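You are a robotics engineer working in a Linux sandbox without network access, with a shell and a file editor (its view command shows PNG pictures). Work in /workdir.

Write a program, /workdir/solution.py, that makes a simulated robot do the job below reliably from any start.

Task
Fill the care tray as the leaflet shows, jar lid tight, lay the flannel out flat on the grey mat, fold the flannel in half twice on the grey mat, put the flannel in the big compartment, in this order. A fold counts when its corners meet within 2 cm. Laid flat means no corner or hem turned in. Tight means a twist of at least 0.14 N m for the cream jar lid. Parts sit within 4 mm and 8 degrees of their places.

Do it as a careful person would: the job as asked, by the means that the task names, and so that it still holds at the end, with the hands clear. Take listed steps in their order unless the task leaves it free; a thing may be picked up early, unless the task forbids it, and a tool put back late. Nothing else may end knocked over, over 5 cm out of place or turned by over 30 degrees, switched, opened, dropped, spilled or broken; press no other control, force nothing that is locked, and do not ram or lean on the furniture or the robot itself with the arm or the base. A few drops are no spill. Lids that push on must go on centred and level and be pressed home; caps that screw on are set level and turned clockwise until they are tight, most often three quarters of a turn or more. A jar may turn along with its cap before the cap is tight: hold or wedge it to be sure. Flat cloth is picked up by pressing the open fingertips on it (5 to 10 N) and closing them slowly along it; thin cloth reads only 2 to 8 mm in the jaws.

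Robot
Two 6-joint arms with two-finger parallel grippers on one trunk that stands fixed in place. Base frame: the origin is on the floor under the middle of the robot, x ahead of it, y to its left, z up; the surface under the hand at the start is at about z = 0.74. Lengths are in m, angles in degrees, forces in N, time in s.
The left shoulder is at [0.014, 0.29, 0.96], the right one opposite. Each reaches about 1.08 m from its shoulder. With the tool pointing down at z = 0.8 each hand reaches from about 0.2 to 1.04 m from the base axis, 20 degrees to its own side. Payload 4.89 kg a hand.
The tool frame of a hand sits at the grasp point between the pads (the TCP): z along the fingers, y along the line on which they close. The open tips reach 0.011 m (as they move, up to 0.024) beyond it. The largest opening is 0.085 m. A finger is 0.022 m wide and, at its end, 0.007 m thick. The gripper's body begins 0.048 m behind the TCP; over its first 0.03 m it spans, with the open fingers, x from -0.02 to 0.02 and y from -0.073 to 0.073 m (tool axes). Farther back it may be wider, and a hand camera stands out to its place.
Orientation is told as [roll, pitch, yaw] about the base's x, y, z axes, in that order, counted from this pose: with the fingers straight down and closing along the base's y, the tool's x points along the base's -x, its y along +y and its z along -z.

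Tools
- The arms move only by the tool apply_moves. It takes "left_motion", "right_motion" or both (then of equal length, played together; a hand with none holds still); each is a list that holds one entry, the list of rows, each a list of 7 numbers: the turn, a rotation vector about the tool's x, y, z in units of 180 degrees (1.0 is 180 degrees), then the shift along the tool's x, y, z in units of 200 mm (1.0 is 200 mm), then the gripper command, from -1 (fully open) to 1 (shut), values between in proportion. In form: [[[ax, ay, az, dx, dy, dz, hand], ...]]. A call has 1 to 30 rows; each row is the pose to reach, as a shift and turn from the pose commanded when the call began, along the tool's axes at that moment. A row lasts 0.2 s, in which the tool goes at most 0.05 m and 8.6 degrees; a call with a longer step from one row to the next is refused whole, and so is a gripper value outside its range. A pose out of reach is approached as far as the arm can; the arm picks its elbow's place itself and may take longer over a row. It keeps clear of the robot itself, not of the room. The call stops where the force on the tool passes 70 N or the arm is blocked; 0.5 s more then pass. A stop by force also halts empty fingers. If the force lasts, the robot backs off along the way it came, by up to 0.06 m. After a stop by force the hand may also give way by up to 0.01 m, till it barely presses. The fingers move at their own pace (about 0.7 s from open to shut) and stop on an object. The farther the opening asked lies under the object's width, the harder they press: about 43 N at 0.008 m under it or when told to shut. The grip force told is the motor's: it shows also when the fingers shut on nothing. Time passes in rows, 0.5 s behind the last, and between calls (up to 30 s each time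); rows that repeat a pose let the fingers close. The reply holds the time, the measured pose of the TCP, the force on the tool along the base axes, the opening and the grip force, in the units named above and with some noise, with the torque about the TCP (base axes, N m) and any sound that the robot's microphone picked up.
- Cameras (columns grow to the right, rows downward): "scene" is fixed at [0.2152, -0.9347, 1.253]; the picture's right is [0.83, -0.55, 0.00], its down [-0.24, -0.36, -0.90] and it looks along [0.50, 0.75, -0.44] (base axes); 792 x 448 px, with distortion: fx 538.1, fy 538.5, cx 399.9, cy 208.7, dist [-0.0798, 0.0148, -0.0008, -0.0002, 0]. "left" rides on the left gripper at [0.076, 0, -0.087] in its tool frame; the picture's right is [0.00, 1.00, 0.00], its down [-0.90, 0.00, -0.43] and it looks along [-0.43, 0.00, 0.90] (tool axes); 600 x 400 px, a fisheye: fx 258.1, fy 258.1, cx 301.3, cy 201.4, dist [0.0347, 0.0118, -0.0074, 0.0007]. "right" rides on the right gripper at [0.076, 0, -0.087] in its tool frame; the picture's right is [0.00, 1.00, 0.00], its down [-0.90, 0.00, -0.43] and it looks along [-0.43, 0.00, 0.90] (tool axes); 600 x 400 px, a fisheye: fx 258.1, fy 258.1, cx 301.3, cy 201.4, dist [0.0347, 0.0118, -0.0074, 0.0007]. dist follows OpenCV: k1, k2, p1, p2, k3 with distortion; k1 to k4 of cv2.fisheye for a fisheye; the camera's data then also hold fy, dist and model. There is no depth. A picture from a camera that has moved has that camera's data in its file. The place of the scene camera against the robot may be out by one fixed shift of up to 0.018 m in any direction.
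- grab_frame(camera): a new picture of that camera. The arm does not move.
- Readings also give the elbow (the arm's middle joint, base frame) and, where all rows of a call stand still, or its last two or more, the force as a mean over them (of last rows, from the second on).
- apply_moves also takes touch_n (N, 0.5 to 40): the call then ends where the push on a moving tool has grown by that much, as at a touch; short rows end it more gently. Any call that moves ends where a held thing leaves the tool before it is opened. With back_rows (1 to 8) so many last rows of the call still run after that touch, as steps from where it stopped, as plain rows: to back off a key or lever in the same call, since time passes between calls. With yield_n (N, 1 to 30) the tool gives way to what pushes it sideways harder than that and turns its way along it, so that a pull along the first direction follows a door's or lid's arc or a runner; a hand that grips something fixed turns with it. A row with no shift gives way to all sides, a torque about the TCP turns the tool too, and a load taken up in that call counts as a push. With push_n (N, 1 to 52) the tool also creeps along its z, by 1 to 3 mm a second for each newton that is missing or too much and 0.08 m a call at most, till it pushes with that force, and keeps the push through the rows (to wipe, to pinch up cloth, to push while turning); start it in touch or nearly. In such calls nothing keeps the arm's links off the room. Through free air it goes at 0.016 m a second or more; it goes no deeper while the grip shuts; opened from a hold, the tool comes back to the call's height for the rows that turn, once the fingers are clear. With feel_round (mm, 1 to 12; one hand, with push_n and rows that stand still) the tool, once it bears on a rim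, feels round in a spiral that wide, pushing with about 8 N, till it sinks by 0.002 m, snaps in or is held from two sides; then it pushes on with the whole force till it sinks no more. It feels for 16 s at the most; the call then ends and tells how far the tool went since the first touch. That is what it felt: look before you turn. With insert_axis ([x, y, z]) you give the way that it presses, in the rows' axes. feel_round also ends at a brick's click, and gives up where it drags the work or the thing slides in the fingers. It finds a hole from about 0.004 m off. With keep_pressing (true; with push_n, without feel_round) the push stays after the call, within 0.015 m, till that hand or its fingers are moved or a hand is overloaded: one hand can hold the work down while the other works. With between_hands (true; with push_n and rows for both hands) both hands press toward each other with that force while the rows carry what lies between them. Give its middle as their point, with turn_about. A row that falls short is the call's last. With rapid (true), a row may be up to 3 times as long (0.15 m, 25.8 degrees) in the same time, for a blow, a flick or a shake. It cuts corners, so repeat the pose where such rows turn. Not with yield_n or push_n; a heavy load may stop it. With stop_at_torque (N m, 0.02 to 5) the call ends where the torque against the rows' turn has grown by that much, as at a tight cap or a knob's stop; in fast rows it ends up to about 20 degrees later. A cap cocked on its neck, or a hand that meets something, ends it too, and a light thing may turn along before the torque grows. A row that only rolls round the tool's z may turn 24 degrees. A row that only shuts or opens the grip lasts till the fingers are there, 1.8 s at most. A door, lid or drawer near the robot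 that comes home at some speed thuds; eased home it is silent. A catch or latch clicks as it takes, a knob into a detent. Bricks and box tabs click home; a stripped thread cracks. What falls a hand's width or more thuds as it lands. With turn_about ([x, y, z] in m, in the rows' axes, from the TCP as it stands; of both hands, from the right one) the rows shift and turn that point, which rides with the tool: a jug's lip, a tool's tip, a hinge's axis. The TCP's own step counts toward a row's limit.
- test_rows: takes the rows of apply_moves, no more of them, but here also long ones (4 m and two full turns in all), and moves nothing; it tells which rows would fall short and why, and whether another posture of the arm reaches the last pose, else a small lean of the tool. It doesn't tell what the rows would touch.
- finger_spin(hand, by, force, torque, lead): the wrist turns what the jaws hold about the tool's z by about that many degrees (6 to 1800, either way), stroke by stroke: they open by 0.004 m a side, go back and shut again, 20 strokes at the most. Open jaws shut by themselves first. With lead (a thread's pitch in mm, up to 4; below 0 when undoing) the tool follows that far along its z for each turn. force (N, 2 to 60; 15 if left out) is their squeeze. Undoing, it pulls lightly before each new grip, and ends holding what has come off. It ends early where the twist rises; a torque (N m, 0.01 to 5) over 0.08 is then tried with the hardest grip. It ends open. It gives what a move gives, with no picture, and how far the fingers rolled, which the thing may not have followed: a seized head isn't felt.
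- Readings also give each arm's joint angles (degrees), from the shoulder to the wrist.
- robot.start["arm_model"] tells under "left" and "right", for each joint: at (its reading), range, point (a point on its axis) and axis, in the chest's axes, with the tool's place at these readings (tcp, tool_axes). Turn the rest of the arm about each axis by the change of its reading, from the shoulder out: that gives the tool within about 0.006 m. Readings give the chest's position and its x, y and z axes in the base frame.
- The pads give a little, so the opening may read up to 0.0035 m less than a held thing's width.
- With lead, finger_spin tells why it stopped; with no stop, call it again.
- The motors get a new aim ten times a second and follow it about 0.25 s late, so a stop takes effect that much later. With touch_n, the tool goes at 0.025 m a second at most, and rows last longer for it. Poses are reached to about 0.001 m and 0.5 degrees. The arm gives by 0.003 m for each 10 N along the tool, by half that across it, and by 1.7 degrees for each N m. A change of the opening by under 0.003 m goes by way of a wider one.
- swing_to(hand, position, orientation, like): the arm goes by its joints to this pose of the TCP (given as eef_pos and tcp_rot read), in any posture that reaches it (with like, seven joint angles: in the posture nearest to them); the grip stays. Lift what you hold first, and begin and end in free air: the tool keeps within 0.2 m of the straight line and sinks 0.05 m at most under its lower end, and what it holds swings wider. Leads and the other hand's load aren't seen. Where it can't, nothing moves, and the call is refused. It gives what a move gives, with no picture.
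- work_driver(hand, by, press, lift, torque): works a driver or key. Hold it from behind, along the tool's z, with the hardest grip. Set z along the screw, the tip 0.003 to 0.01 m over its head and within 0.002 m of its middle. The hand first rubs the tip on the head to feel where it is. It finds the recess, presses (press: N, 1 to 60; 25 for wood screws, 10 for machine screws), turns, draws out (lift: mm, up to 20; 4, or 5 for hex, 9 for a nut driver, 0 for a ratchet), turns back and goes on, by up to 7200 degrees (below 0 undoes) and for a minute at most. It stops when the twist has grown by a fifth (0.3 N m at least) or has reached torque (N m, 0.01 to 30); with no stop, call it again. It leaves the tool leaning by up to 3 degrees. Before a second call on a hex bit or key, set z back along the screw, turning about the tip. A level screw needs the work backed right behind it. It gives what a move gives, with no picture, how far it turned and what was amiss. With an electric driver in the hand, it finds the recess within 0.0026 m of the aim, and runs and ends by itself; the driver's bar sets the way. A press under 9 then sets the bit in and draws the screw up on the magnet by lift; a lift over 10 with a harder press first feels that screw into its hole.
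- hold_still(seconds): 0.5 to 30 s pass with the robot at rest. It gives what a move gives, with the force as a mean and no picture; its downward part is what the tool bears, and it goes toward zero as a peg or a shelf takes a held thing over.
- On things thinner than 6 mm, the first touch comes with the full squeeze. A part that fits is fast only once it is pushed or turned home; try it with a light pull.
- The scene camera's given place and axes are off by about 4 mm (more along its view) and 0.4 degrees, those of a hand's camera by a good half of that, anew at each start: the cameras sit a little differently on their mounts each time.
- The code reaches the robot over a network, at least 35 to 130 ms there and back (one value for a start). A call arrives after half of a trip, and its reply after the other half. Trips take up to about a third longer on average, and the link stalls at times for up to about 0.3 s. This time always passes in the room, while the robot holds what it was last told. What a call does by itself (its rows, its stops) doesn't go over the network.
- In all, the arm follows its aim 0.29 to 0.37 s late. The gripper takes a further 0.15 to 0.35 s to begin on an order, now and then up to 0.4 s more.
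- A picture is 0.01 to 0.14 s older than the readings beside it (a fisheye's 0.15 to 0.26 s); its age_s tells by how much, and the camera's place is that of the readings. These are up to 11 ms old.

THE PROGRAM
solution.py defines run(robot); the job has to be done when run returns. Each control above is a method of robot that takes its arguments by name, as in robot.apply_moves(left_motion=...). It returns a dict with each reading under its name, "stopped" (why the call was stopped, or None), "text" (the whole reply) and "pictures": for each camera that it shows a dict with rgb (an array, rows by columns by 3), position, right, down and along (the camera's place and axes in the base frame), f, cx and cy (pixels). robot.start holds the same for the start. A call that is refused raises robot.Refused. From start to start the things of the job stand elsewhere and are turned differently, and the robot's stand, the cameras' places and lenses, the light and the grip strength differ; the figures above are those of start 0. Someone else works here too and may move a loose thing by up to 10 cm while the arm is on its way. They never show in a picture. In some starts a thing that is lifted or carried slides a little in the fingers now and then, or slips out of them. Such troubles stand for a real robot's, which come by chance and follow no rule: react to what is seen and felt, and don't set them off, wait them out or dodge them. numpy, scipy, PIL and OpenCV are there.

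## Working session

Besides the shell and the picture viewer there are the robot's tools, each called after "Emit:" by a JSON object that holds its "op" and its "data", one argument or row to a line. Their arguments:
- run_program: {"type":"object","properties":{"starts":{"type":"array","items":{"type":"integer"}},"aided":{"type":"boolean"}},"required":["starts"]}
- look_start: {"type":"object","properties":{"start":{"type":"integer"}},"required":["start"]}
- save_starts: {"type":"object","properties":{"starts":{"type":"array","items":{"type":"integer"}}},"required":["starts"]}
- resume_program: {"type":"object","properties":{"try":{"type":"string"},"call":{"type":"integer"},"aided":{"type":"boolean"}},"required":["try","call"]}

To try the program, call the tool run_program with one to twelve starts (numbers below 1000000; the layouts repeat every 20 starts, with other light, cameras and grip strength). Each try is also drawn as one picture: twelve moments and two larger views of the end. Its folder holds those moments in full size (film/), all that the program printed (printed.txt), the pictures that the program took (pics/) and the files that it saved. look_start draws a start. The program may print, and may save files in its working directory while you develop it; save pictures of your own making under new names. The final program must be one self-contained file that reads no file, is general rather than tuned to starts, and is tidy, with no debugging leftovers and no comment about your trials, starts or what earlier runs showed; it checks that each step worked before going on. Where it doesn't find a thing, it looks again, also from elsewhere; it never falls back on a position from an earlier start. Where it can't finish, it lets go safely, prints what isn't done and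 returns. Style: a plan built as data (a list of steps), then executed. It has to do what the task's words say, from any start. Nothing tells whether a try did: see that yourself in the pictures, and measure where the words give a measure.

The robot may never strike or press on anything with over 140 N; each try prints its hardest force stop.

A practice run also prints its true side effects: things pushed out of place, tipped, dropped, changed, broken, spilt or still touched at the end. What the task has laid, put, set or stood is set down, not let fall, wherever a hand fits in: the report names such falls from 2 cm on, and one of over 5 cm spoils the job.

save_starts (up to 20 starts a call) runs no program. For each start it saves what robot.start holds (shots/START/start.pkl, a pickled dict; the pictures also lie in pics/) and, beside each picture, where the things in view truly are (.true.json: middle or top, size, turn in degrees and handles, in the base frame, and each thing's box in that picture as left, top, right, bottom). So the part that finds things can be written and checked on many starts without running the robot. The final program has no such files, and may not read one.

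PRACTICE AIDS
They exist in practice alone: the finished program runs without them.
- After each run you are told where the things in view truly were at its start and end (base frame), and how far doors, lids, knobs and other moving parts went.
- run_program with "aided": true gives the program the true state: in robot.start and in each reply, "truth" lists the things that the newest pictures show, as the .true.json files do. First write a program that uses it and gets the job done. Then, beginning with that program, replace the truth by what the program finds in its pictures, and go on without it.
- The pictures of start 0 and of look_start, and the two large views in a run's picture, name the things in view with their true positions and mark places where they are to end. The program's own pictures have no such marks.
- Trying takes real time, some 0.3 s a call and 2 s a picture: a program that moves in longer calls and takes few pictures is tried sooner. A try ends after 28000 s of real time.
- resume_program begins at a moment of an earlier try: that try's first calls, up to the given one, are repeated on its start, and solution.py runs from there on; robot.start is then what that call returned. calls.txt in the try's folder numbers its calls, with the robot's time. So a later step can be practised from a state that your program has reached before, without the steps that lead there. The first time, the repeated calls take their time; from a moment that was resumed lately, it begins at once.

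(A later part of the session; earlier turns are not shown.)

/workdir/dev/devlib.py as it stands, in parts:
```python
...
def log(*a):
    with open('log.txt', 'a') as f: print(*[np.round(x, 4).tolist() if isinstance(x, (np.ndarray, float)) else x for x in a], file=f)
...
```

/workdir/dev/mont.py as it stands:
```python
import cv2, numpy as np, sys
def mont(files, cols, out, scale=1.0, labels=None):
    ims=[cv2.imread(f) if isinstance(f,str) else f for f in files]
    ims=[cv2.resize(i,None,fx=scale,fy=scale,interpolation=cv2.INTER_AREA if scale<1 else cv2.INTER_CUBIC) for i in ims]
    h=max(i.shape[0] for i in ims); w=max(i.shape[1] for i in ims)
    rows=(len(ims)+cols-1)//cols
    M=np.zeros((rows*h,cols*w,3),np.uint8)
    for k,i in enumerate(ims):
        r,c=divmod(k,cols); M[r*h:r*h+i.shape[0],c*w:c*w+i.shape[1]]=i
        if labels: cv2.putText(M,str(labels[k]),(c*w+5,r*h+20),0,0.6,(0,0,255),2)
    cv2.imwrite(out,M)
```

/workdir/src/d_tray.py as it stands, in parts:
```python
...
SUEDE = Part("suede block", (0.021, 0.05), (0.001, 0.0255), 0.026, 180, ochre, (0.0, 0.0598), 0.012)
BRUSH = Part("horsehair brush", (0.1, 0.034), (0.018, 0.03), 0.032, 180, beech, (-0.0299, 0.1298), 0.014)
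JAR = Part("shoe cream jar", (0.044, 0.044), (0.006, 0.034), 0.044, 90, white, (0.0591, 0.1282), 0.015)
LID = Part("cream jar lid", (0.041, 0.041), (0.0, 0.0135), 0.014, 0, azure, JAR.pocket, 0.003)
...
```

```bash
cd /workdir && for s in 41 42 43 47 52 55; do echo == $s; grep -h '^HELD\|^PUT\|^SEATED\|^TROUBLE\|^SEARCH' runs/028_start$s/log.txt | sed 's/polish //; s/expected ERR//; s/ yaw / y/g; s/ tilt / t/g; s/horsehair //; s/shoe cream //' | awk '/^PUT/{printf "   put %s", $NF; next} /^SEATED/{print " |", $0; next} {print}' | cut -c1-170; done | head -90
```

```text
== 41
HELD black tin 0.5  [-0.3, 0.2, -0.5] y0 t1 seen ERR [-0.6, 0.2, -0.1] y0 t1 [-0.0001, -0.0003, 0.0004]
   put -0.0004 | SEATED black tin 0.775 [0.0018, -0.0008, 0.0051] 0.0 ERR [-0.6, -1.7, 0.7] y0 t0
HELD brown tin 0.6  [0.6, 0.3, 0.1] y0 t1 seen ERR [-0.5, 0.3, 0.9] y0 t1 [-0.0004, -0.0007, 0.0008]
   put 0.0014 | SEATED brown tin 0.9 [0.0013, -0.0001, 0.0029] 0.0 ERR [0.8, -0.3, 0.6] y0 t0
HELD suede block 0.0  [0.8, 0.2, -0.3] y-0 t1 seen ERR [0.8, 0.2, -0.3] y-0 t1 [0.0, 0.0, 0.0]
   put -0.001 | SEATED suede block 1.0 [0.0008, 0.0001, 0.0026] -0.1989 ERR [0.4, -0.3, -1.4] y-0 t0
HELD brush 0.5882  [0.8, 0.2, 0.2] y-0 t2 seen ERR [-0.4, 0.2, 1.5] y-0 t2 [-0.0007, 0.0, 0.0014]
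   put -0.0014 | SEATED brush 0.5714 [-0.0047, 0.0016, 0.0129] 0.105 ERR [1.2, 0.1, 0.5] y-1 t0
HELD jar 0.5  [-0.3, 0.2, -0.2] y-0 t1 seen ERR [1.6, 0.3, -4.2] y-0 t1 [0.0, -0.0019, -0.004]
   put -0.0019 | SEATED jar 0.7308 [0.0012, -0.0014, -0.0032] 0.1173 ERR [0.9, 1.6, 0.2] y-0 t0
HELD cream jar lid 0.35  [0.1, -0.3, 0.3] y0 t1 seen ERR [1.2, -0.3, -2.8] y0 t1 [0.0008, -0.0008, -0.0031]
== 42
HELD black tin 0.3  [-0.1, 0.4, -0.0] y0 t1 seen ERR [-2.5, 0.4, 3.2] y0 t1 [-0.002, -0.002, 0.0032]
   put 0.0087 | SEATED black tin 0.625 [0.0009, 0.002, 0.0018] 0.0 ERR [-3.3, -0.4, -2.1] y0 t1
TROUBLE stopped in row 9 (right hand): the held thing left the tool; the commanded pose is now the measured one
TROUBLE stopped in row 10 (right hand): the held thing left the tool; the commanded pose is now the measured one
HELD brown tin 0.5  [-0.3, -0.3, -0.2] y0 t0 seen ERR [-1.0, -0.3, 0.6] y0 t0 [-0.0007, -0.0, 0.0008]
   put 0.0045 | SEATED brown tin 0.65 [0.0017, 0.001, 0.0099] 0.0 ERR [-1.3, 0.1, -2.2] y0 t1
TROUBLE the suede block was not caught
HELD suede block 0.0  [0.2, 0.4, 0.5] y-0 t1 seen ERR [0.2, 0.4, 0.5] y-0 t1 [0.0, 0.0, 0.0]
   put 0.0014 | SEATED suede block 0.9091 [0.0024, 0.0015, 0.0118] -0.4033 ERR [0.0, -0.6, -3.4] y-0 t1
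HELD brush 0.625  [-0.3, 0.2, -0.1] y-1 t1 seen ERR [1.1, 0.2, -7.8] y-1 t1 [-0.0027, 0.0, -0.0077]
   put 0.0006 | SEATED brush 0.619 [0.0001, -0.0006, -0.0011] 0.2498 ERR [-0.3, -0.4, -1.6] y0 t1
TROUBLE stopped in row 8 (right hand): the held thing left the tool; the commanded pose is now the measured one
HELD jar 0.7  [-0.5, -0.1, -0.7] y0 t1 seen ERR [1.0, -0.2, -4.5] y0 t1 [-0.0, -0.0016, -0.0039]
   put 0.0099 | SEATED jar 0.9231 [-0.0012, -0.0028, -0.0038] 0.4882 ERR [-0.0, -3.1, -2.2] y-0 t1
HELD cream jar lid 0.25  [-1.1, -0.1, 0.4] y0 t1 seen ERR [-3.3, -0.1, -0.4] y0 t1 [-0.0006, 0.0022, -0.0008]
== 43
HELD black tin 0.45  [1.0, 0.4, -0.2] y0 t1 seen ERR [-2.5, 0.5, 4.6] y0 t1 [-0.0026, -0.0026, 0.0048]
   put -0.0006 | SEATED black tin 0.9 [0.0011, -0.0022, 0.0031] 0.0 ERR [1.8, -0.6, 0.9] y0 t0
HELD brown tin 0.6  [0.2, 0.1, 0.3] y0 t1 seen ERR [-1.0, 0.1, 1.7] y0 t1 [-0.0009, -0.0005, 0.0014]
   put 0.0001 | SEATED brown tin 0.875 [0.0002, -0.0019, 0.0056] 0.0 ERR [-0.4, -0.4, 0.7] y0 t0
HELD suede block 0.2  [0.5, 0.4, -0.6] y-1 t1 seen ERR [0.8, 0.4, -0.4] y-1 t1 [0.0003, 0.0, 0.0002]
   put 0.0001 | SEATED suede block 0.9773 [0.0015, -0.0008, 0.0057] -0.38 ERR [1.2, -1.4, -1.8] y-1 t0
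HELD brush 0.6176  [0.3, -0.3, 0.2] y0 t2 seen ERR [-0.5, -0.2, -2.1] y0 t2 [0.0004, -0.0, -0.0023]
   put -0.0015 | SEATED brush 0.7619 [-0.0052, 0.0021, 0.0062] -0.4308 ERR [1.3, -0.4, 0.4] y-1 t0
HELD jar 0.65  [-0.2, -0.4, 0.1] y-1 t0 seen ERR [1.7, -0.5, -3.4] y-1 t0 [0.0021, 0.0, -0.0035]
   put -0.0014 | SEATED jar 0.9423 [-0.0016, -0.0026, -0.0048] -0.8198 ERR [-0.1, -2.0, 0.2] y1 t0
HELD cream jar lid 0.4  [0.8, -0.5, -0.6] y0 t0 seen ERR [-0.7, -0.5, 1.1] y0 t0 [-0.0011, -0.0011, 0.0017]
== 47
HELD black tin 0.45  [0.2, -0.0, 0.3] y0 t1 seen ERR [2.5, 0.0, -5.0] y0 t1 [0.0019, 0.0019, -0.0053]
   put 0.0006 | SEATED black tin 0.825 [-0.0009, 0.0011, 0.0054] 0.0 ERR [-0.7, 1.1, -0.8] y0 t1
HELD brown tin 0.5  [-1.0, -0.2, -0.2] y0 t1 seen ERR [-0.8, -0.1, -8.7] y0 t1 [0.0004, 0.0002, -0.0085]
   put 0.0014 | SEATED brown tin 0.65 [0.0, 0.0027, 0.0097] 0.0 ERR [-1.0, 0.5, -1.9] y0 t1
HELD suede block 0.4  [-0.1, -0.0, -0.2] y0 t2 seen ERR [-3.0, -0.1, 2.7] y0 t2 [-0.0, 0.0029, 0.0029]
   put 0.002 | SEATED suede block 0.8409 [0.0007, 0.0017, 0.0063] -0.4463 ERR [-0.4, 1.1, -1.8] y0 t1
HELD brush 0.8125  [-1.0, -0.5, 0.2] y-1 t2 seen ERR [-0.5, -0.5, -1.1] y-1 t2 [0.0017, -0.0, -0.0013]
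   put -0.0005 | SEATED brush 0.8333 [0.0004, -0.0002, 0.0003] -0.1635 ERR [-0.3, 1.4, -1.3] y-0 t1
TROUBLE stopped in row 13 (right hand): the held thing left the tool; the commanded pose is now the measured one
TROUBLE stopped in row 9 (right hand): the held thing left the tool; the commanded pose is now the measured one
HELD jar 0.65  [-0.9, -0.0, 4.0] y-0 t1 seen ERR [0.2, 0.1, -3.3] y-0 t1 [0.0012, 0.0, -0.0073]
   put 0.0034 | SEATED jar 0.9615 [0.0019, -0.0013, -0.008] -0.2947 ERR [-0.5, 2.0, -1.9] y-1 t1
TROUBLE the cream jar lid was not caught
== 52
HELD black tin 0.45  [-0.0, 0.1, -0.3] y0 t1 seen ERR [-1.5, 0.1, 2.7] y0 t1 [-0.0011, -0.0011, 0.003]
   put -0.001 | SEATED black tin 0.775 [0.0011, -0.0011, 0.0043] 0.0 ERR [-0.3, 0.0, 1.1] y0 t0
HELD brown tin 0.5  [-0.2, 0.2, -0.0] y0 t0 seen ERR [-1.9, 0.2, 3.2] y0 t0 [-0.0014, -0.0008, 0.0032]
   put -0.0 | SEATED brown tin 0.8 [0.0009, -0.0014, 0.0032] 0.0 ERR [0.7, -0.5, 0.9] y0 t0
HELD suede block 0.45  [0.5, 0.4, 1.0] y-0 t0 seen ERR [1.7, 0.4, -1.9] y-0 t0 [0.0, -0.0014, -0.0029]
   put 0.0008 | SEATED suede block 0.9091 [0.0002, -0.0027, 0.0086] 0.538 ERR [-0.2, -1.1, -0.0] y-1 t0
HELD brush 0.7647  [0.6, 0.1, 0.4] y1 t0 seen ERR [-0.2, 0.1, -1.4] y1 t0 [-0.0008, 0.0, -0.0018]
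   put -0.0006 | SEATED brush 0.5714 [0.0021, 0.0016, 0.0068] 0.3262 ERR [1.0, -0.2, 0.5] y0 t0
HELD jar 0.7  [-0.0, 0.4, -0.2] y0 t1 seen ERR [1.4, 0.4, -3.1] y0 t1 [0.0015, -0.0, -0.0029]
   put 0.0035 | SEATED jar 0.9423 [-0.0004, -0.0001, -0.0062] -0.3768 ERR [0.4, -0.3, 2.5] y1 t0
HELD cream jar lid 0.35  [0.8, -0.1, -0.3] y0 t1 seen ERR [2.4, -0.2, -7.0] y0 t1 [0.0012, 0.0012, -0.0068]
== 55
HELD black tin 0.35  [-0.2, -0.1, -0.1] y0 t1 seen ERR [-2.5, -0.1, 3.0] y0 t1 [-0.0018, -0.0018, 0.0031]
   put -0.0003 | SEATED black tin 0.825 [0.0014, -0.0013, 0.0042] 0.0 ERR [-0.4, 0.3, 0.5] y0 t0
HELD brown tin 0.4  [-0.5, 0.4, 0.1] y0 t0 seen ERR [-2.7, 0.3, 1.3] y0 t0 [-0.0025, -0.0007, 0.0012]
   put -0.0008 | SEATED brown tin 0.8 [0.0008, -0.0015, 0.0052] 0.0 ERR [-0.4, 0.6, 0.6] y0 t0
HELD suede block 0.1  [-0.9, 0.3, 0.6] y0 t0 seen ERR [-0.8, 0.3, 0.6] y0 t0 [-0.0, 0.0, 0.0]
   put -0.0002 | SEATED suede block 0.9091 [-0.002, 0.0008, 0.0095] 0.5985 ERR [-0.7, 0.5, -1.7] y1 t0
HELD brush 0.6176  [0.6, 0.2, 0.5] y1 t2 seen ERR [-2.2, 0.3, -1.6] y1 t2 [0.0038, 0.0, -0.0021]
   put 0.0174 | SEATED brush 0.6548 [-0.003, 0.0006, 0.0047] 0.0998 ERR [3.4, -3.1, 0.4] y1 t0
HELD jar 0.8  [-0.6, -0.0, 0.0] y1 t1 seen ERR [-0.2, 0.1, -3.9] y1 t1 [0.0, -0.0004, -0.0039]
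   put -0.0017 | SEATED jar 0.9231 [-0.0016, 0.0002, 0.0069] 0.7048 ERR [0.7, 1.0, 0.1] y0 t0
HELD cream jar lid 0.45  [12.1, 2.9, -40.2] y0 t35 seen ERR [8.3, 2.9, -44.3] y0 t35 [-0.0027, 0.0027, -0.004]
```

```bash
cd /workdir && for s in 42 47; do echo == $s; grep -B5 -A3 '^TROUBLE' runs/028_start$s/log.txt | sed "s/FL \[.*//; s/; the commanded.*//; s/stopped in row//; s/(right hand)//" | cut -c1-150; done | head -95; python3 - <<'E'
import sys,pickle,glob; sys.path.insert(0,'dev')
from mont import *
def im(s,n): return np.ascontiguousarray(pickle.load(open(f'runs/028_start{s}/p{n:03d}.pkl','rb'))['pic']['rgb'][:,100:500,::-1])
import re
L=open('runs/028_start41/log.txt').read().split('\n')
ns=[int(L[i-1].split()[0][1:]) for i,l in enumerate(L) if l.startswith('HELD')]
ms=[int(L[i-2].split()[0][1:]) for i,l in enumerate(L) if l.startswith('SEATED')]
mont([im(41,n) for n in ns]+[im(41,n) for n in ms]+[im(55,107)],6,'view/a.png',0.8)
E
```

```text
== 42
SIGHT brown polish tin 1.2783 0.9 [0.8443, -0.2524, 0.74] 0.0 ERR [0.2, -0.5, 0.5] yaw 0 tilt 0
#43 apply t=82  r [0.8439, -0.2494, 0.7947] [0.1, 0.3, 14.9] F[0.5, -0.7, -1.4] w0.0681
#44 apply t=84 {'touch_n': 6} r [0.8437, -0.253, 0.7711] [-0.2, -0.1, 15.3] F[-0.2, 0.1, 0.3] w0.0681
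#45 apply t=86  r [0.8437, -0.253, 0.7715] [-0.2, 0.0, 15.3] F[1.0, 0.6, 0.3] w0.0540
#46 apply t=89  r [0.7243, -0.2063, 0.8275] [0.1, -0.4, 13.1] F[0.4, -0.3, 0.4] w0.0000  9 : the held thing left the tool
TROUBLE  9 : the held thing left the tool
#47 apply t=90  r [0.7257, -0.2063, 0.8277] [0.1, -0.4, 13.1] F[-1.2, -0.9, 0.4] w0.0101
#48 apply t=92  r [0.7256, -0.2065, 0.862] [0.1, -0.5, 13.1] F[-0.7, 0.0, 0.4] w0.0101
#49 apply t=94  r [0.8442, -0.2501, 0.8217] [0.1, 0.3, 0.1] F[0.0, -0.4, 0.0] w0.0848
--
SIGHT brown polish tin 1.2824 0.75 [0.8239, -0.2446, 0.74] 0.0 ERR [-0.1, -0.6, 0.5] yaw 0 tilt 0
#53 apply t=98  r [0.8243, -0.2467, 0.7949] [0.3, -0.1, 0.1] F[-0.3, -0.1, 1.0] w0.0679
#54 apply t=100 {'touch_n': 6} r [0.823, -0.2451, 0.7731] [-0.2, -0.2, -0.4] F[0.3, 1.0, 0.0] w0.0679
#55 apply t=102  r [0.8232, -0.2456, 0.7733] [-0.3, 0.0, -0.4] F[-0.7, 0.3, -0.2] w0.0531
#56 apply t=105  r [0.6678, -0.1849, 0.8272] [0.0, 0.0, -2.7] F[0.3, -0.2, -0.5] w0.0000  10 : the held thing left the tool
TROUBLE  10 : the held thing left the tool
#57 apply t=106  r [0.6682, -0.1847, 0.8281] [0.0, -0.1, -2.7] F[-0.2, 0.2, -0.8] w0.0101
#58 apply t=108  r [0.6684, -0.1847, 0.8634] [0.0, -0.1, -2.7] F[1.4, -0.1, 0.1] w0.0101
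#59 apply t=111  r [0.826, -0.2445, 0.8215] [-0.1, 0.0, 0.0] F[-0.9, -0.4, -0.1] w0.0850
--
#77 pic right 
SIGHT suede block 1.3772 1.0 [0.7525, -0.356, 0.74] 150.1357 ERR [50.2, 7.9, 0.0] yaw 9 tilt 0
#78 apply t=137  r [0.7522, -0.3553, 0.7983] [0.1, 0.1, -29.7] F[-0.2, 0.9, -0.6] w0.0641
#79 apply t=139 {'touch_n': 6} r [0.7513, -0.3576, 0.7725] [-0.3, -0.3, -30.2] F[-0.1, -0.3, 0.2] w0.0641
#80 apply t=141  r [0.7513, -0.3576, 0.7725] [-0.3, -0.3, -30.2] F[-0.2, 0.9, -1.1] w0.0001
TROUBLE the suede block was not caught
#81 apply t=142  r [0.7513, -0.3576, 0.7726] [-0.3, -0.3, -30.2] F[0.3, -0.7, -0.5] w0.0099
#82 apply t=143  r [0.7509, -0.3568, 0.8069] [-0.3, -0.2, -30.2] F[-0.7, -0.1, 1.0] w0.0099
#83 apply t=146  r [0.7527, -0.3553, 0.8279] [0.2, 0.2, -29.8] F[-0.4, 0.5, -0.5] w0.0850
--
SIGHT shoe cream jar 1.1644 0.8654 [0.7743, -0.455, 0.74] 51.7 ERR [0.2, 0.1, 0.0] yaw -0 tilt 0
#115 apply t=192  r [0.7742, -0.4549, 0.8173] [-0.3, 0.1, -38.3] F[-0.3, 0.3, 0.4] w0.0579
#116 apply t=195 {'touch_n': 6} r [0.774, -0.4548, 0.7776] [0.2, -0.1, -38.3] F[0.9, -0.5, -0.5] w0.0579
#117 apply t=198  r [0.774, -0.4548, 0.7776] [0.1, -0.2, -38.3] F[-0.4, -0.2, 0.6] w0.0440
#118 apply t=200  r [0.7173, -0.3981, 0.8374] [0.1, 0.0, -34.4] F[0.3, -0.8, -1.0] w0.0001  8 : the held thing left the tool
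TROUBLE  8 : the held thing left the tool
#119 apply t=201  r [0.7173, -0.3978, 0.8393] [0.2, -0.1, -34.7] F[-0.5, 0.8, -0.3] w0.0098
#120 apply t=202  r [0.7175, -0.3983, 0.8744] [0.2, -0.1, -34.7] F[0.0, -0.7, -0.9] w0.0098
#121 apply t=205  r [0.7733, -0.4548, 0.8459] [-0.3, -0.1, -38.3] F[0.1, -0.3, 0.3] w0.0851
== 47
SIGHT shoe cream jar 1.0936 0.7115 [0.7915, -0.4754, 0.74] 90.5656 ERR [-0.5, -0.3, 0.0] yaw -0 tilt 0
#83 apply t=131  r [0.7911, -0.476, 0.8181] [-0.2, -0.3, 0.5] F[1.0, 0.2, 0.4] w0.0584
#84 apply t=134 {'touch_n': 6} r [0.792, -0.4756, 0.7762] [0.2, 0.1, 0.5] F[0.3, 0.0, -0.1] w0.0584
#85 apply t=136  r [0.792, -0.4756, 0.7764] [0.2, 0.1, 0.5] F[-0.4, -0.7, 0.3] w0.0438
#86 apply t=139  r [0.6925, -0.2787, 0.838] [0.3, 0.1, 46.9] F[0.3, 0.2, -0.1] w0.0000  13 : the held thing left the tool
TROUBLE  13 : the held thing left the tool
#87 apply t=141  r [0.693, -0.2795, 0.8383] [0.2, 0.1, 46.7] F[-0.1, 0.5, -0.6] w0.0099
#88 apply t=142  r [0.6934, -0.2793, 0.8738] [0.2, 0.1, 46.7] F[-0.2, -0.6, -0.3] w0.0099
#89 apply t=145  r [0.7913, -0.4755, 0.8458] [-0.2, -0.1, 0.3] F[-0.9, -0.9, 0.1] w0.0847
--
SIGHT shoe cream jar 1.2372 0.7885 [0.7487, -0.3901, 0.74] 20.3098 ERR [-0.3, -0.0, 0.0] yaw -1 tilt 0
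#93 apply t=149  r [0.7484, -0.3899, 0.8178] [-0.2, -0.1, 20.5] F[0.2, 0.3, -0.3] w0.0581
#94 apply t=152 {'touch_n': 6} r [0.7492, -0.3905, 0.7768] [0.2, 0.1, 20.2] F[1.1, 0.6, -0.3] w0.0581
#95 apply t=154  r [0.7492, -0.3905, 0.7769] [0.2, 0.1, 20.2] F[0.7, 0.6, 0.8] w0.0439
#96 apply t=156  r [0.6981, -0.2922, 0.8383] [0.4, -0.1, 43.3] F[0.3, 0.2, 0.2] w0.0000  9 : the held thing left the tool
TROUBLE  9 : the held thing left the tool
#97 apply t=158  r [0.699, -0.2937, 0.8383] [0.3, -0.1, 43.1] F[-0.3, -0.9, -0.1] w0.0103
#98 apply t=159  r [0.6983, -0.2932, 0.8747] [0.3, -0.1, 43.1] F[-0.2, 0.8, -0.4] w0.0103
#99 apply t=162  r [0.7483, -0.3908, 0.8444] [-0.1, -0.1, 20.0] F[0.4, -1.0, 1.1] w0.0853
--
#117 pic right 
SIGHT cream jar lid 1.3763 0.975 [0.9834, -0.2403, 0.74] 0.0 ERR [-0.6, 0.3, 0.0] yaw 0 tilt 0
#118 apply t=191  r [0.9805, -0.242, 0.7892] [-0.2, -9.0, 44.9] F[0.3, -0.2, -0.5] w0.0552
#119 apply t=193 {'touch_n': 6} r [0.9814, -0.2432, 0.7662] [-0.1, -8.9, 45.4] F[-0.1, 0.5, 0.0] w0.0552
#120 apply t=194  r [0.9813, -0.2434, 0.7661] [0.0, -8.9, 45.4] F[0.2, 0.2, 0.6] w0.0000
TROUBLE the cream jar lid was not caught
```

View /workdir/view/a.png

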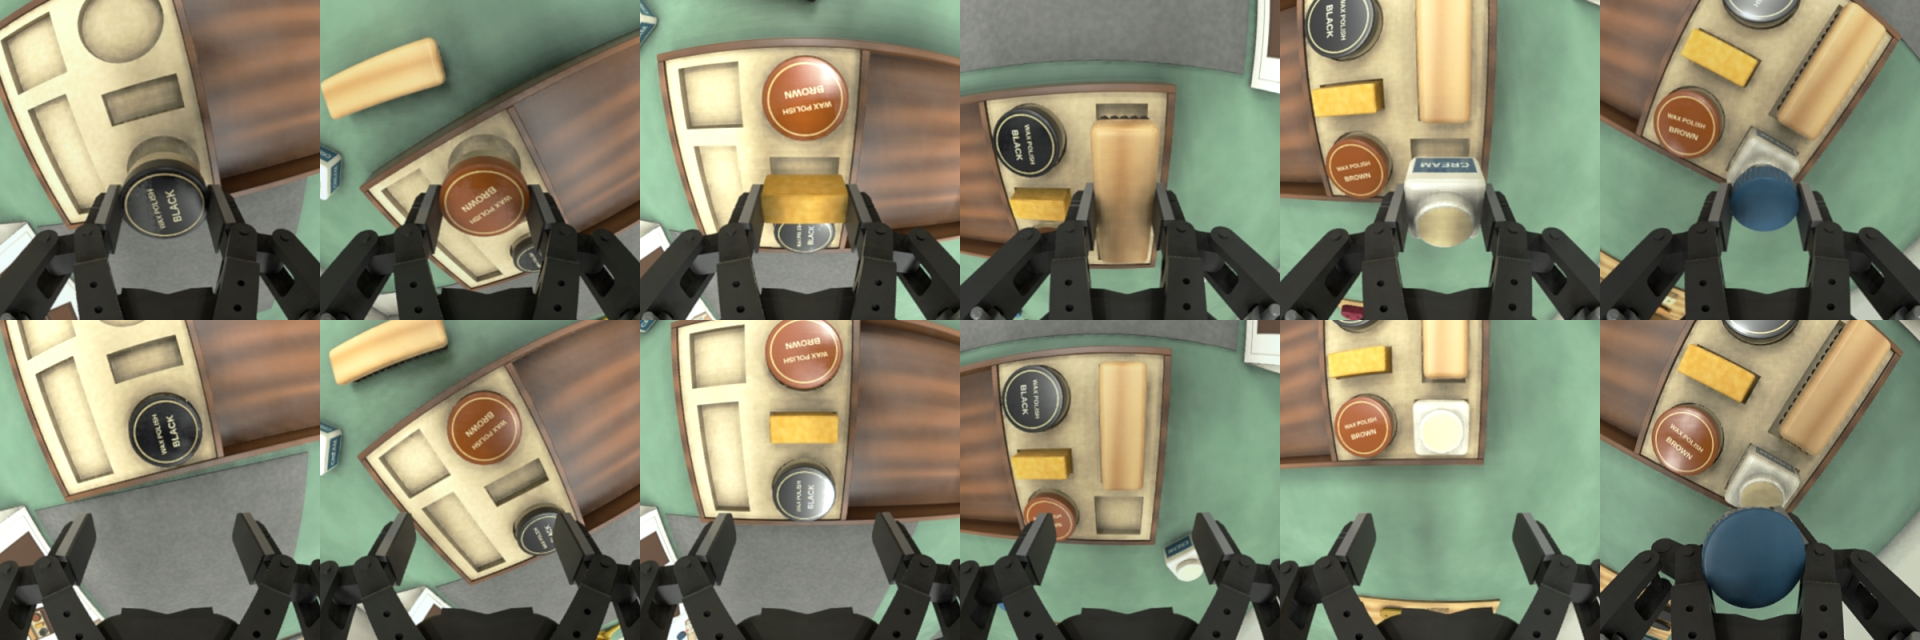

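```bash
cd /workdir
for s in 42 55; do grep -h '^TRAY\|^FOLLOW' runs/028_start$s/log.txt | cut -c1-110 | tr '\n' ';'; echo; done; grep -A8 'HELD horse' runs/028_start55/log.txt | cut -c1-330; grep -h -A0 'finge' runs/028_start{42,43,52}/log.txt | cut -c1-330;  sed -n '/^LID/,$p' runs/028_start42/log.txt | grep -v '^clock\|^left_\|^right_\|^chest' | tail -24 | cut -c1-130 | grep -v pic; python3 - <<'E'
import pickle,glob
f=sorted(glob.glob('/workdir/runs/028_start55/p*.pkl'))[-1]; r=pickle.load(open(f,'rb'))['read']; print([(t['name'],t.get('centre')) for t in r['truth']][:8]); print([k for k in r if k not in ('truth','arm_model')])
E
```

```text
TRAY [0.6171, -0.1006, 0.74] 160.6146 0.895 [0.0008, -0.0003, -0.0028, -0.0018, 0.0003, 0.0041];FOLLOW [-0.0002, 0.0002, -0.0001] 0.921;FOLLOW [0.0015, -0.0051, -0.0001] 0.7885;FOLLOW [-0.0001, 0.0006, -0.0016] 0.8647;FOLLOW [-0.0003, -0.0007, 0.0015] 0.8915;FOLLOW [-0.0, 0.0001, 0.0004] 0.8947;FOLLOW [0.0003, 0.0009, -0.0019] 0.9141;FOLLOW [-0.0001, -0.0004, 0.0021] 0.7516;FOLLOW [0.0004, -0.0001, -0.001] 0.8721;FOLLOW [-0.0005, 0.0004, 0.0005] 0.8507;FOLLOW [0.0001, -0.0005, -0.0002] 0.9143;FOLLOW [0.0001, 0.0001, -0.0002] 0.8841;FOLLOW [0.0001, -0.0003, 0.0002] 0.898;TRAY [0.6203, -0.2878, 0.7372] 159.6836 0.9494 [0.0, 0.0, 0.0, 0.0, 0.0, 0.0];
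TRAY [0.7038, -0.1662, 0.74] -90.4149 0.9183 [-0.0007, -0.0017, 0.0037, -0.0086, 0.0056, -0.0084];FOLLOW [-0.0001, 0.0005, -0.0005] 0.8626;FOLLOW [0.0003, 0.0003, -0.0005] 0.9401;FOLLOW [-0.0004, -0.0005, 0.0018] 0.7176;FOLLOW [-0.0, -0.0006, -0.0008] 0.8727;FOLLOW [-0.0003, 0.0006, 0.0001] 0.9026;FOLLOW [0.0004, 0.0003, -0.0017] 0.9326;FOLLOW [0.0003, 0.0009, 0.0018] 0.6437;FOLLOW [0.0001, 0.0023, -0.0012] 0.9697;FOLLOW [-0.0012, 0.0003, 0.0011] 0.8442;FOLLOW [0.001, -0.0007, -0.0016] 0.96;FOLLOW [0.0001, -0.0002, -0.0] 0.96;FOLLOW [-0.0002, 0.0004, 0.0003] 0.88;
HELD horsehair brush 0.6176 expected ERR [0.6, 0.2, 0.5] yaw 1 tilt 2 seen ERR [-2.2, 0.3, -1.6] yaw 1 tilt 2 [0.0038, 0.0, -0.0021]
FOLLOW [0.0003, 0.0009, 0.0018] 0.6437
#75 apply t=125  r [0.8338, -0.137, 0.8157] [1.8, -0.7, -90.0] F[-0.2, 0.7, 5.7] w0.0248
#76 apply t=126  r [0.8336, -0.1368, 0.8158] [1.2, -0.7, -90.2] F[-2.8, -0.9, 12.0] w0.0001
#77 apply t=127  r [0.8337, -0.1369, 0.8157] [1.3, -0.4, -89.8] F[-5.9, -1.7, 16.8] w0.0001
#78 apply t=128 {'touch_n': 4} r [0.8339, -0.1368, 0.8159] [1.2, -0.6, -89.7] F[0.2, 0.4, 2.2] w0.0001 stopped in row 3 (right hand): touch
PUT horsehair brush 0.0174
#79 apply t=145 {'push_n': 8, 'feel_round': 5, 'insert_axis': [0.010471784116245796, -0.02094127159718704, 0.999725864865622]} r [0.8346, -0.1337, 0.8156] [1.3, -0.5, -89.7] F[-1.0, -0.6, 8.2] w0.0001 the right tool went since the first touch: [0.0006, 0.0027, -0.0001]
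#80 apply t=147  r [0.8344, -0.1338, 0.8164] [1.2, -0.6, -89.7] F[-0.4, 0.2, 2.8] w0.0098
#153 finge t=307 {'hand': 'right', 'by': 720, 'force': 20, 'torque': 0.18, 'lead': 3} r [0.5186, -0.1961, 0.8284] [0.8, 0.2, -64.9] F[-0.2, -0.3, 0.3] w0.0605 fingers rolled: 720.0 strokes: 5
--
left_finger_force: 0.0
--
#155 finge t=335 {'hand': 'right', 'by': 720, 'force': 20, 'torque': 0.18, 'lead': 3} r [0.5189, -0.1959, 0.8274] [0.3, 0.7, -87.5] F[-0.6, -0.1, -0.6] w0.0605 fingers rolled: 205.0 strokes: 3 stopped: the twist at the wrist rose to the torque asked for
--
left_finger_force: 0.0
--
#113 finge t=213 {'hand': 'right', 'by': 720, 'force': 20, 'torque': 0.25, 'lead': 3} r [0.8097, -0.3604, 0.8225] [0.1, 0.6, -92.6] F[0.9, 0.3, -0.8] w0.0603 fingers rolled: 512.0 strokes: 5 stopped: the twist at the wrist rose to the torque asked for
--
left_finger_force: 0.2
--
#112 finge t=226 {'hand': 'right', 'by': 720, 'force': 20, 'torque': 0.18, 'lead': 2} r [0.9257, -0.2651, 0.8237] [1.7, 0.1, -82.2] F[-0.2, -0.3, -0.7] w0.0608 fingers rolled: 508.0 strokes: 5 stopped: the twist at the wrist rose to the torque asked for
--
left_finger_force: 0.1
{'name': 'cream jar lid', 'centre': [0.519, -0.196, 0.802], 'size': [0.041, 0.041, 0.014], 'yaw': -157.0, 'tilt': 1, 'foot_top_z':
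#157 apply t=336  r [0.5189, -0.1959, 0.8274] [0.3, 0.7, -87.5] F[-0.3, 0.5, -0.1] w0.0690
#158 apply t=338  r [0.5194, -0.1965, 0.8622] [0.3, 0.7, -87.5] F[-0.5, -0.8, -0.4] w0.0690
#159 apply t=342  r [0.675, 0.0592, 0.8088] [0.1, -0.1, -19.8] F[-0.5, 0.4, -0.2] w0.0260
#160 apply t=344 {'touch_n': 6} r [0.6733, 0.0602, 0.7792] [0.1, -0.1, -19.8] F[-0.1, -1.0, 0.4] w0.0260
#161 apply t=346  r [0.6734, 0.0601, 0.7788] [0.3, -0.1, -20.2] F[0.4, -0.5, -0.3] w0.0057
#162 apply t=352  r [0.6758, -0.1317, 0.7819] [0.2, 0.0, -20.2] F[-0.5, 0.2, -2.9] w0.0057
#163 apply t=353  r [0.6758, -0.1315, 0.7822] [-0.5, 0.1, -20.1] F[-0.7, 0.3, 0.5] w0.0202
#164 apply t=355  r [0.6766, -0.1328, 0.8304] [-0.5, 0.1, -20.1] F[-0.2, 0.0, 0.0] w0.0202
#165 apply t=358  r [0.6427, -0.1072, 1.0528] [0.1, -0.1, 0.0] F[0.4, 0.8, 0.8] w0.0854
#167 apply t=360  r [0.4812, -0.3245, 1.0514] [0.1, -0.1, 0.0] F[0.3, 0.7, 0.0] w0.0854
#169 apply t=362  r [0.6829, -0.354, 1.0537] [0.1, 0.0, 0.0] F[0.3, 0.6, -0.5] w0.0854
#171 apply t=364  r [0.8715, -0.3071, 1.0505] [-0.1, 0.2, 0.0] F[0.0, 0.8, 0.7] w0.0854
#173 apply t=367  r [0.6305, -0.3754, 0.894] [-0.1, 0.0, 0.0] F[-0.3, 0.1, 0.0] w0.0854
TRAY [0.6203, -0.2878, 0.7372] 159.6836 0.9494 [0.0, 0.0, 0.0, 0.0, 0.0, 0.0]
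#175 apply t=368  r [0.6584, -0.2871, 0.956] [-0.1, 0.1, 0.0] F[-0.2, 0.4, 0.5] w0.0854
#177 apply t=370  r [0.4824, -0.3864, 1.0179] [0.2, -0.4, 0.0] F[-0.7, -0.5, 1.7] w0.0854
[('care tray', [0.716, -0.15, 0.756]), ('black polish tin', [0.786, -0.102, 0.771]), ('brown polish tin', [0.767, -0.212, 0.771]), ('suede block', [0.774, -0.158, 0.773]), ('horsehair brush', [0.852, -0.136, 0.776]), ('shoe cream jar', [0.834, -0.226, 0.782]), ('cream jar lid', [-0.208, -0.14, 0.021]), ('flannel', [0.693, 0.438, 0.757])]
['stopped', 'text', 'clock', 'left_eef_pos', 'left_tcp_rot', 'left_force', 'left_moment', 'left_width', 'left_finger_force', 'left_joint angles', 'left_elbow', 'right_eef_pos', 'right_tcp_rot', 'right_force', 'right_moment', 'right_width', 'right_finger_force', 'right_joint angles', 'right_elbow', 'chest position', 'chest axes', "right joints allow a turn about the tool's z of", "left joints allow a turn about the tool's z of", 'taken', 'left_mean force', 'right_mean force', 'stopped in row 9 (right hand)', 'stopped in row 3 (right hand)', 'the right tool went since the first touch', 'stopped in row 10 (right hand)', 'heard', 'fingers rolled', 'strokes']
```

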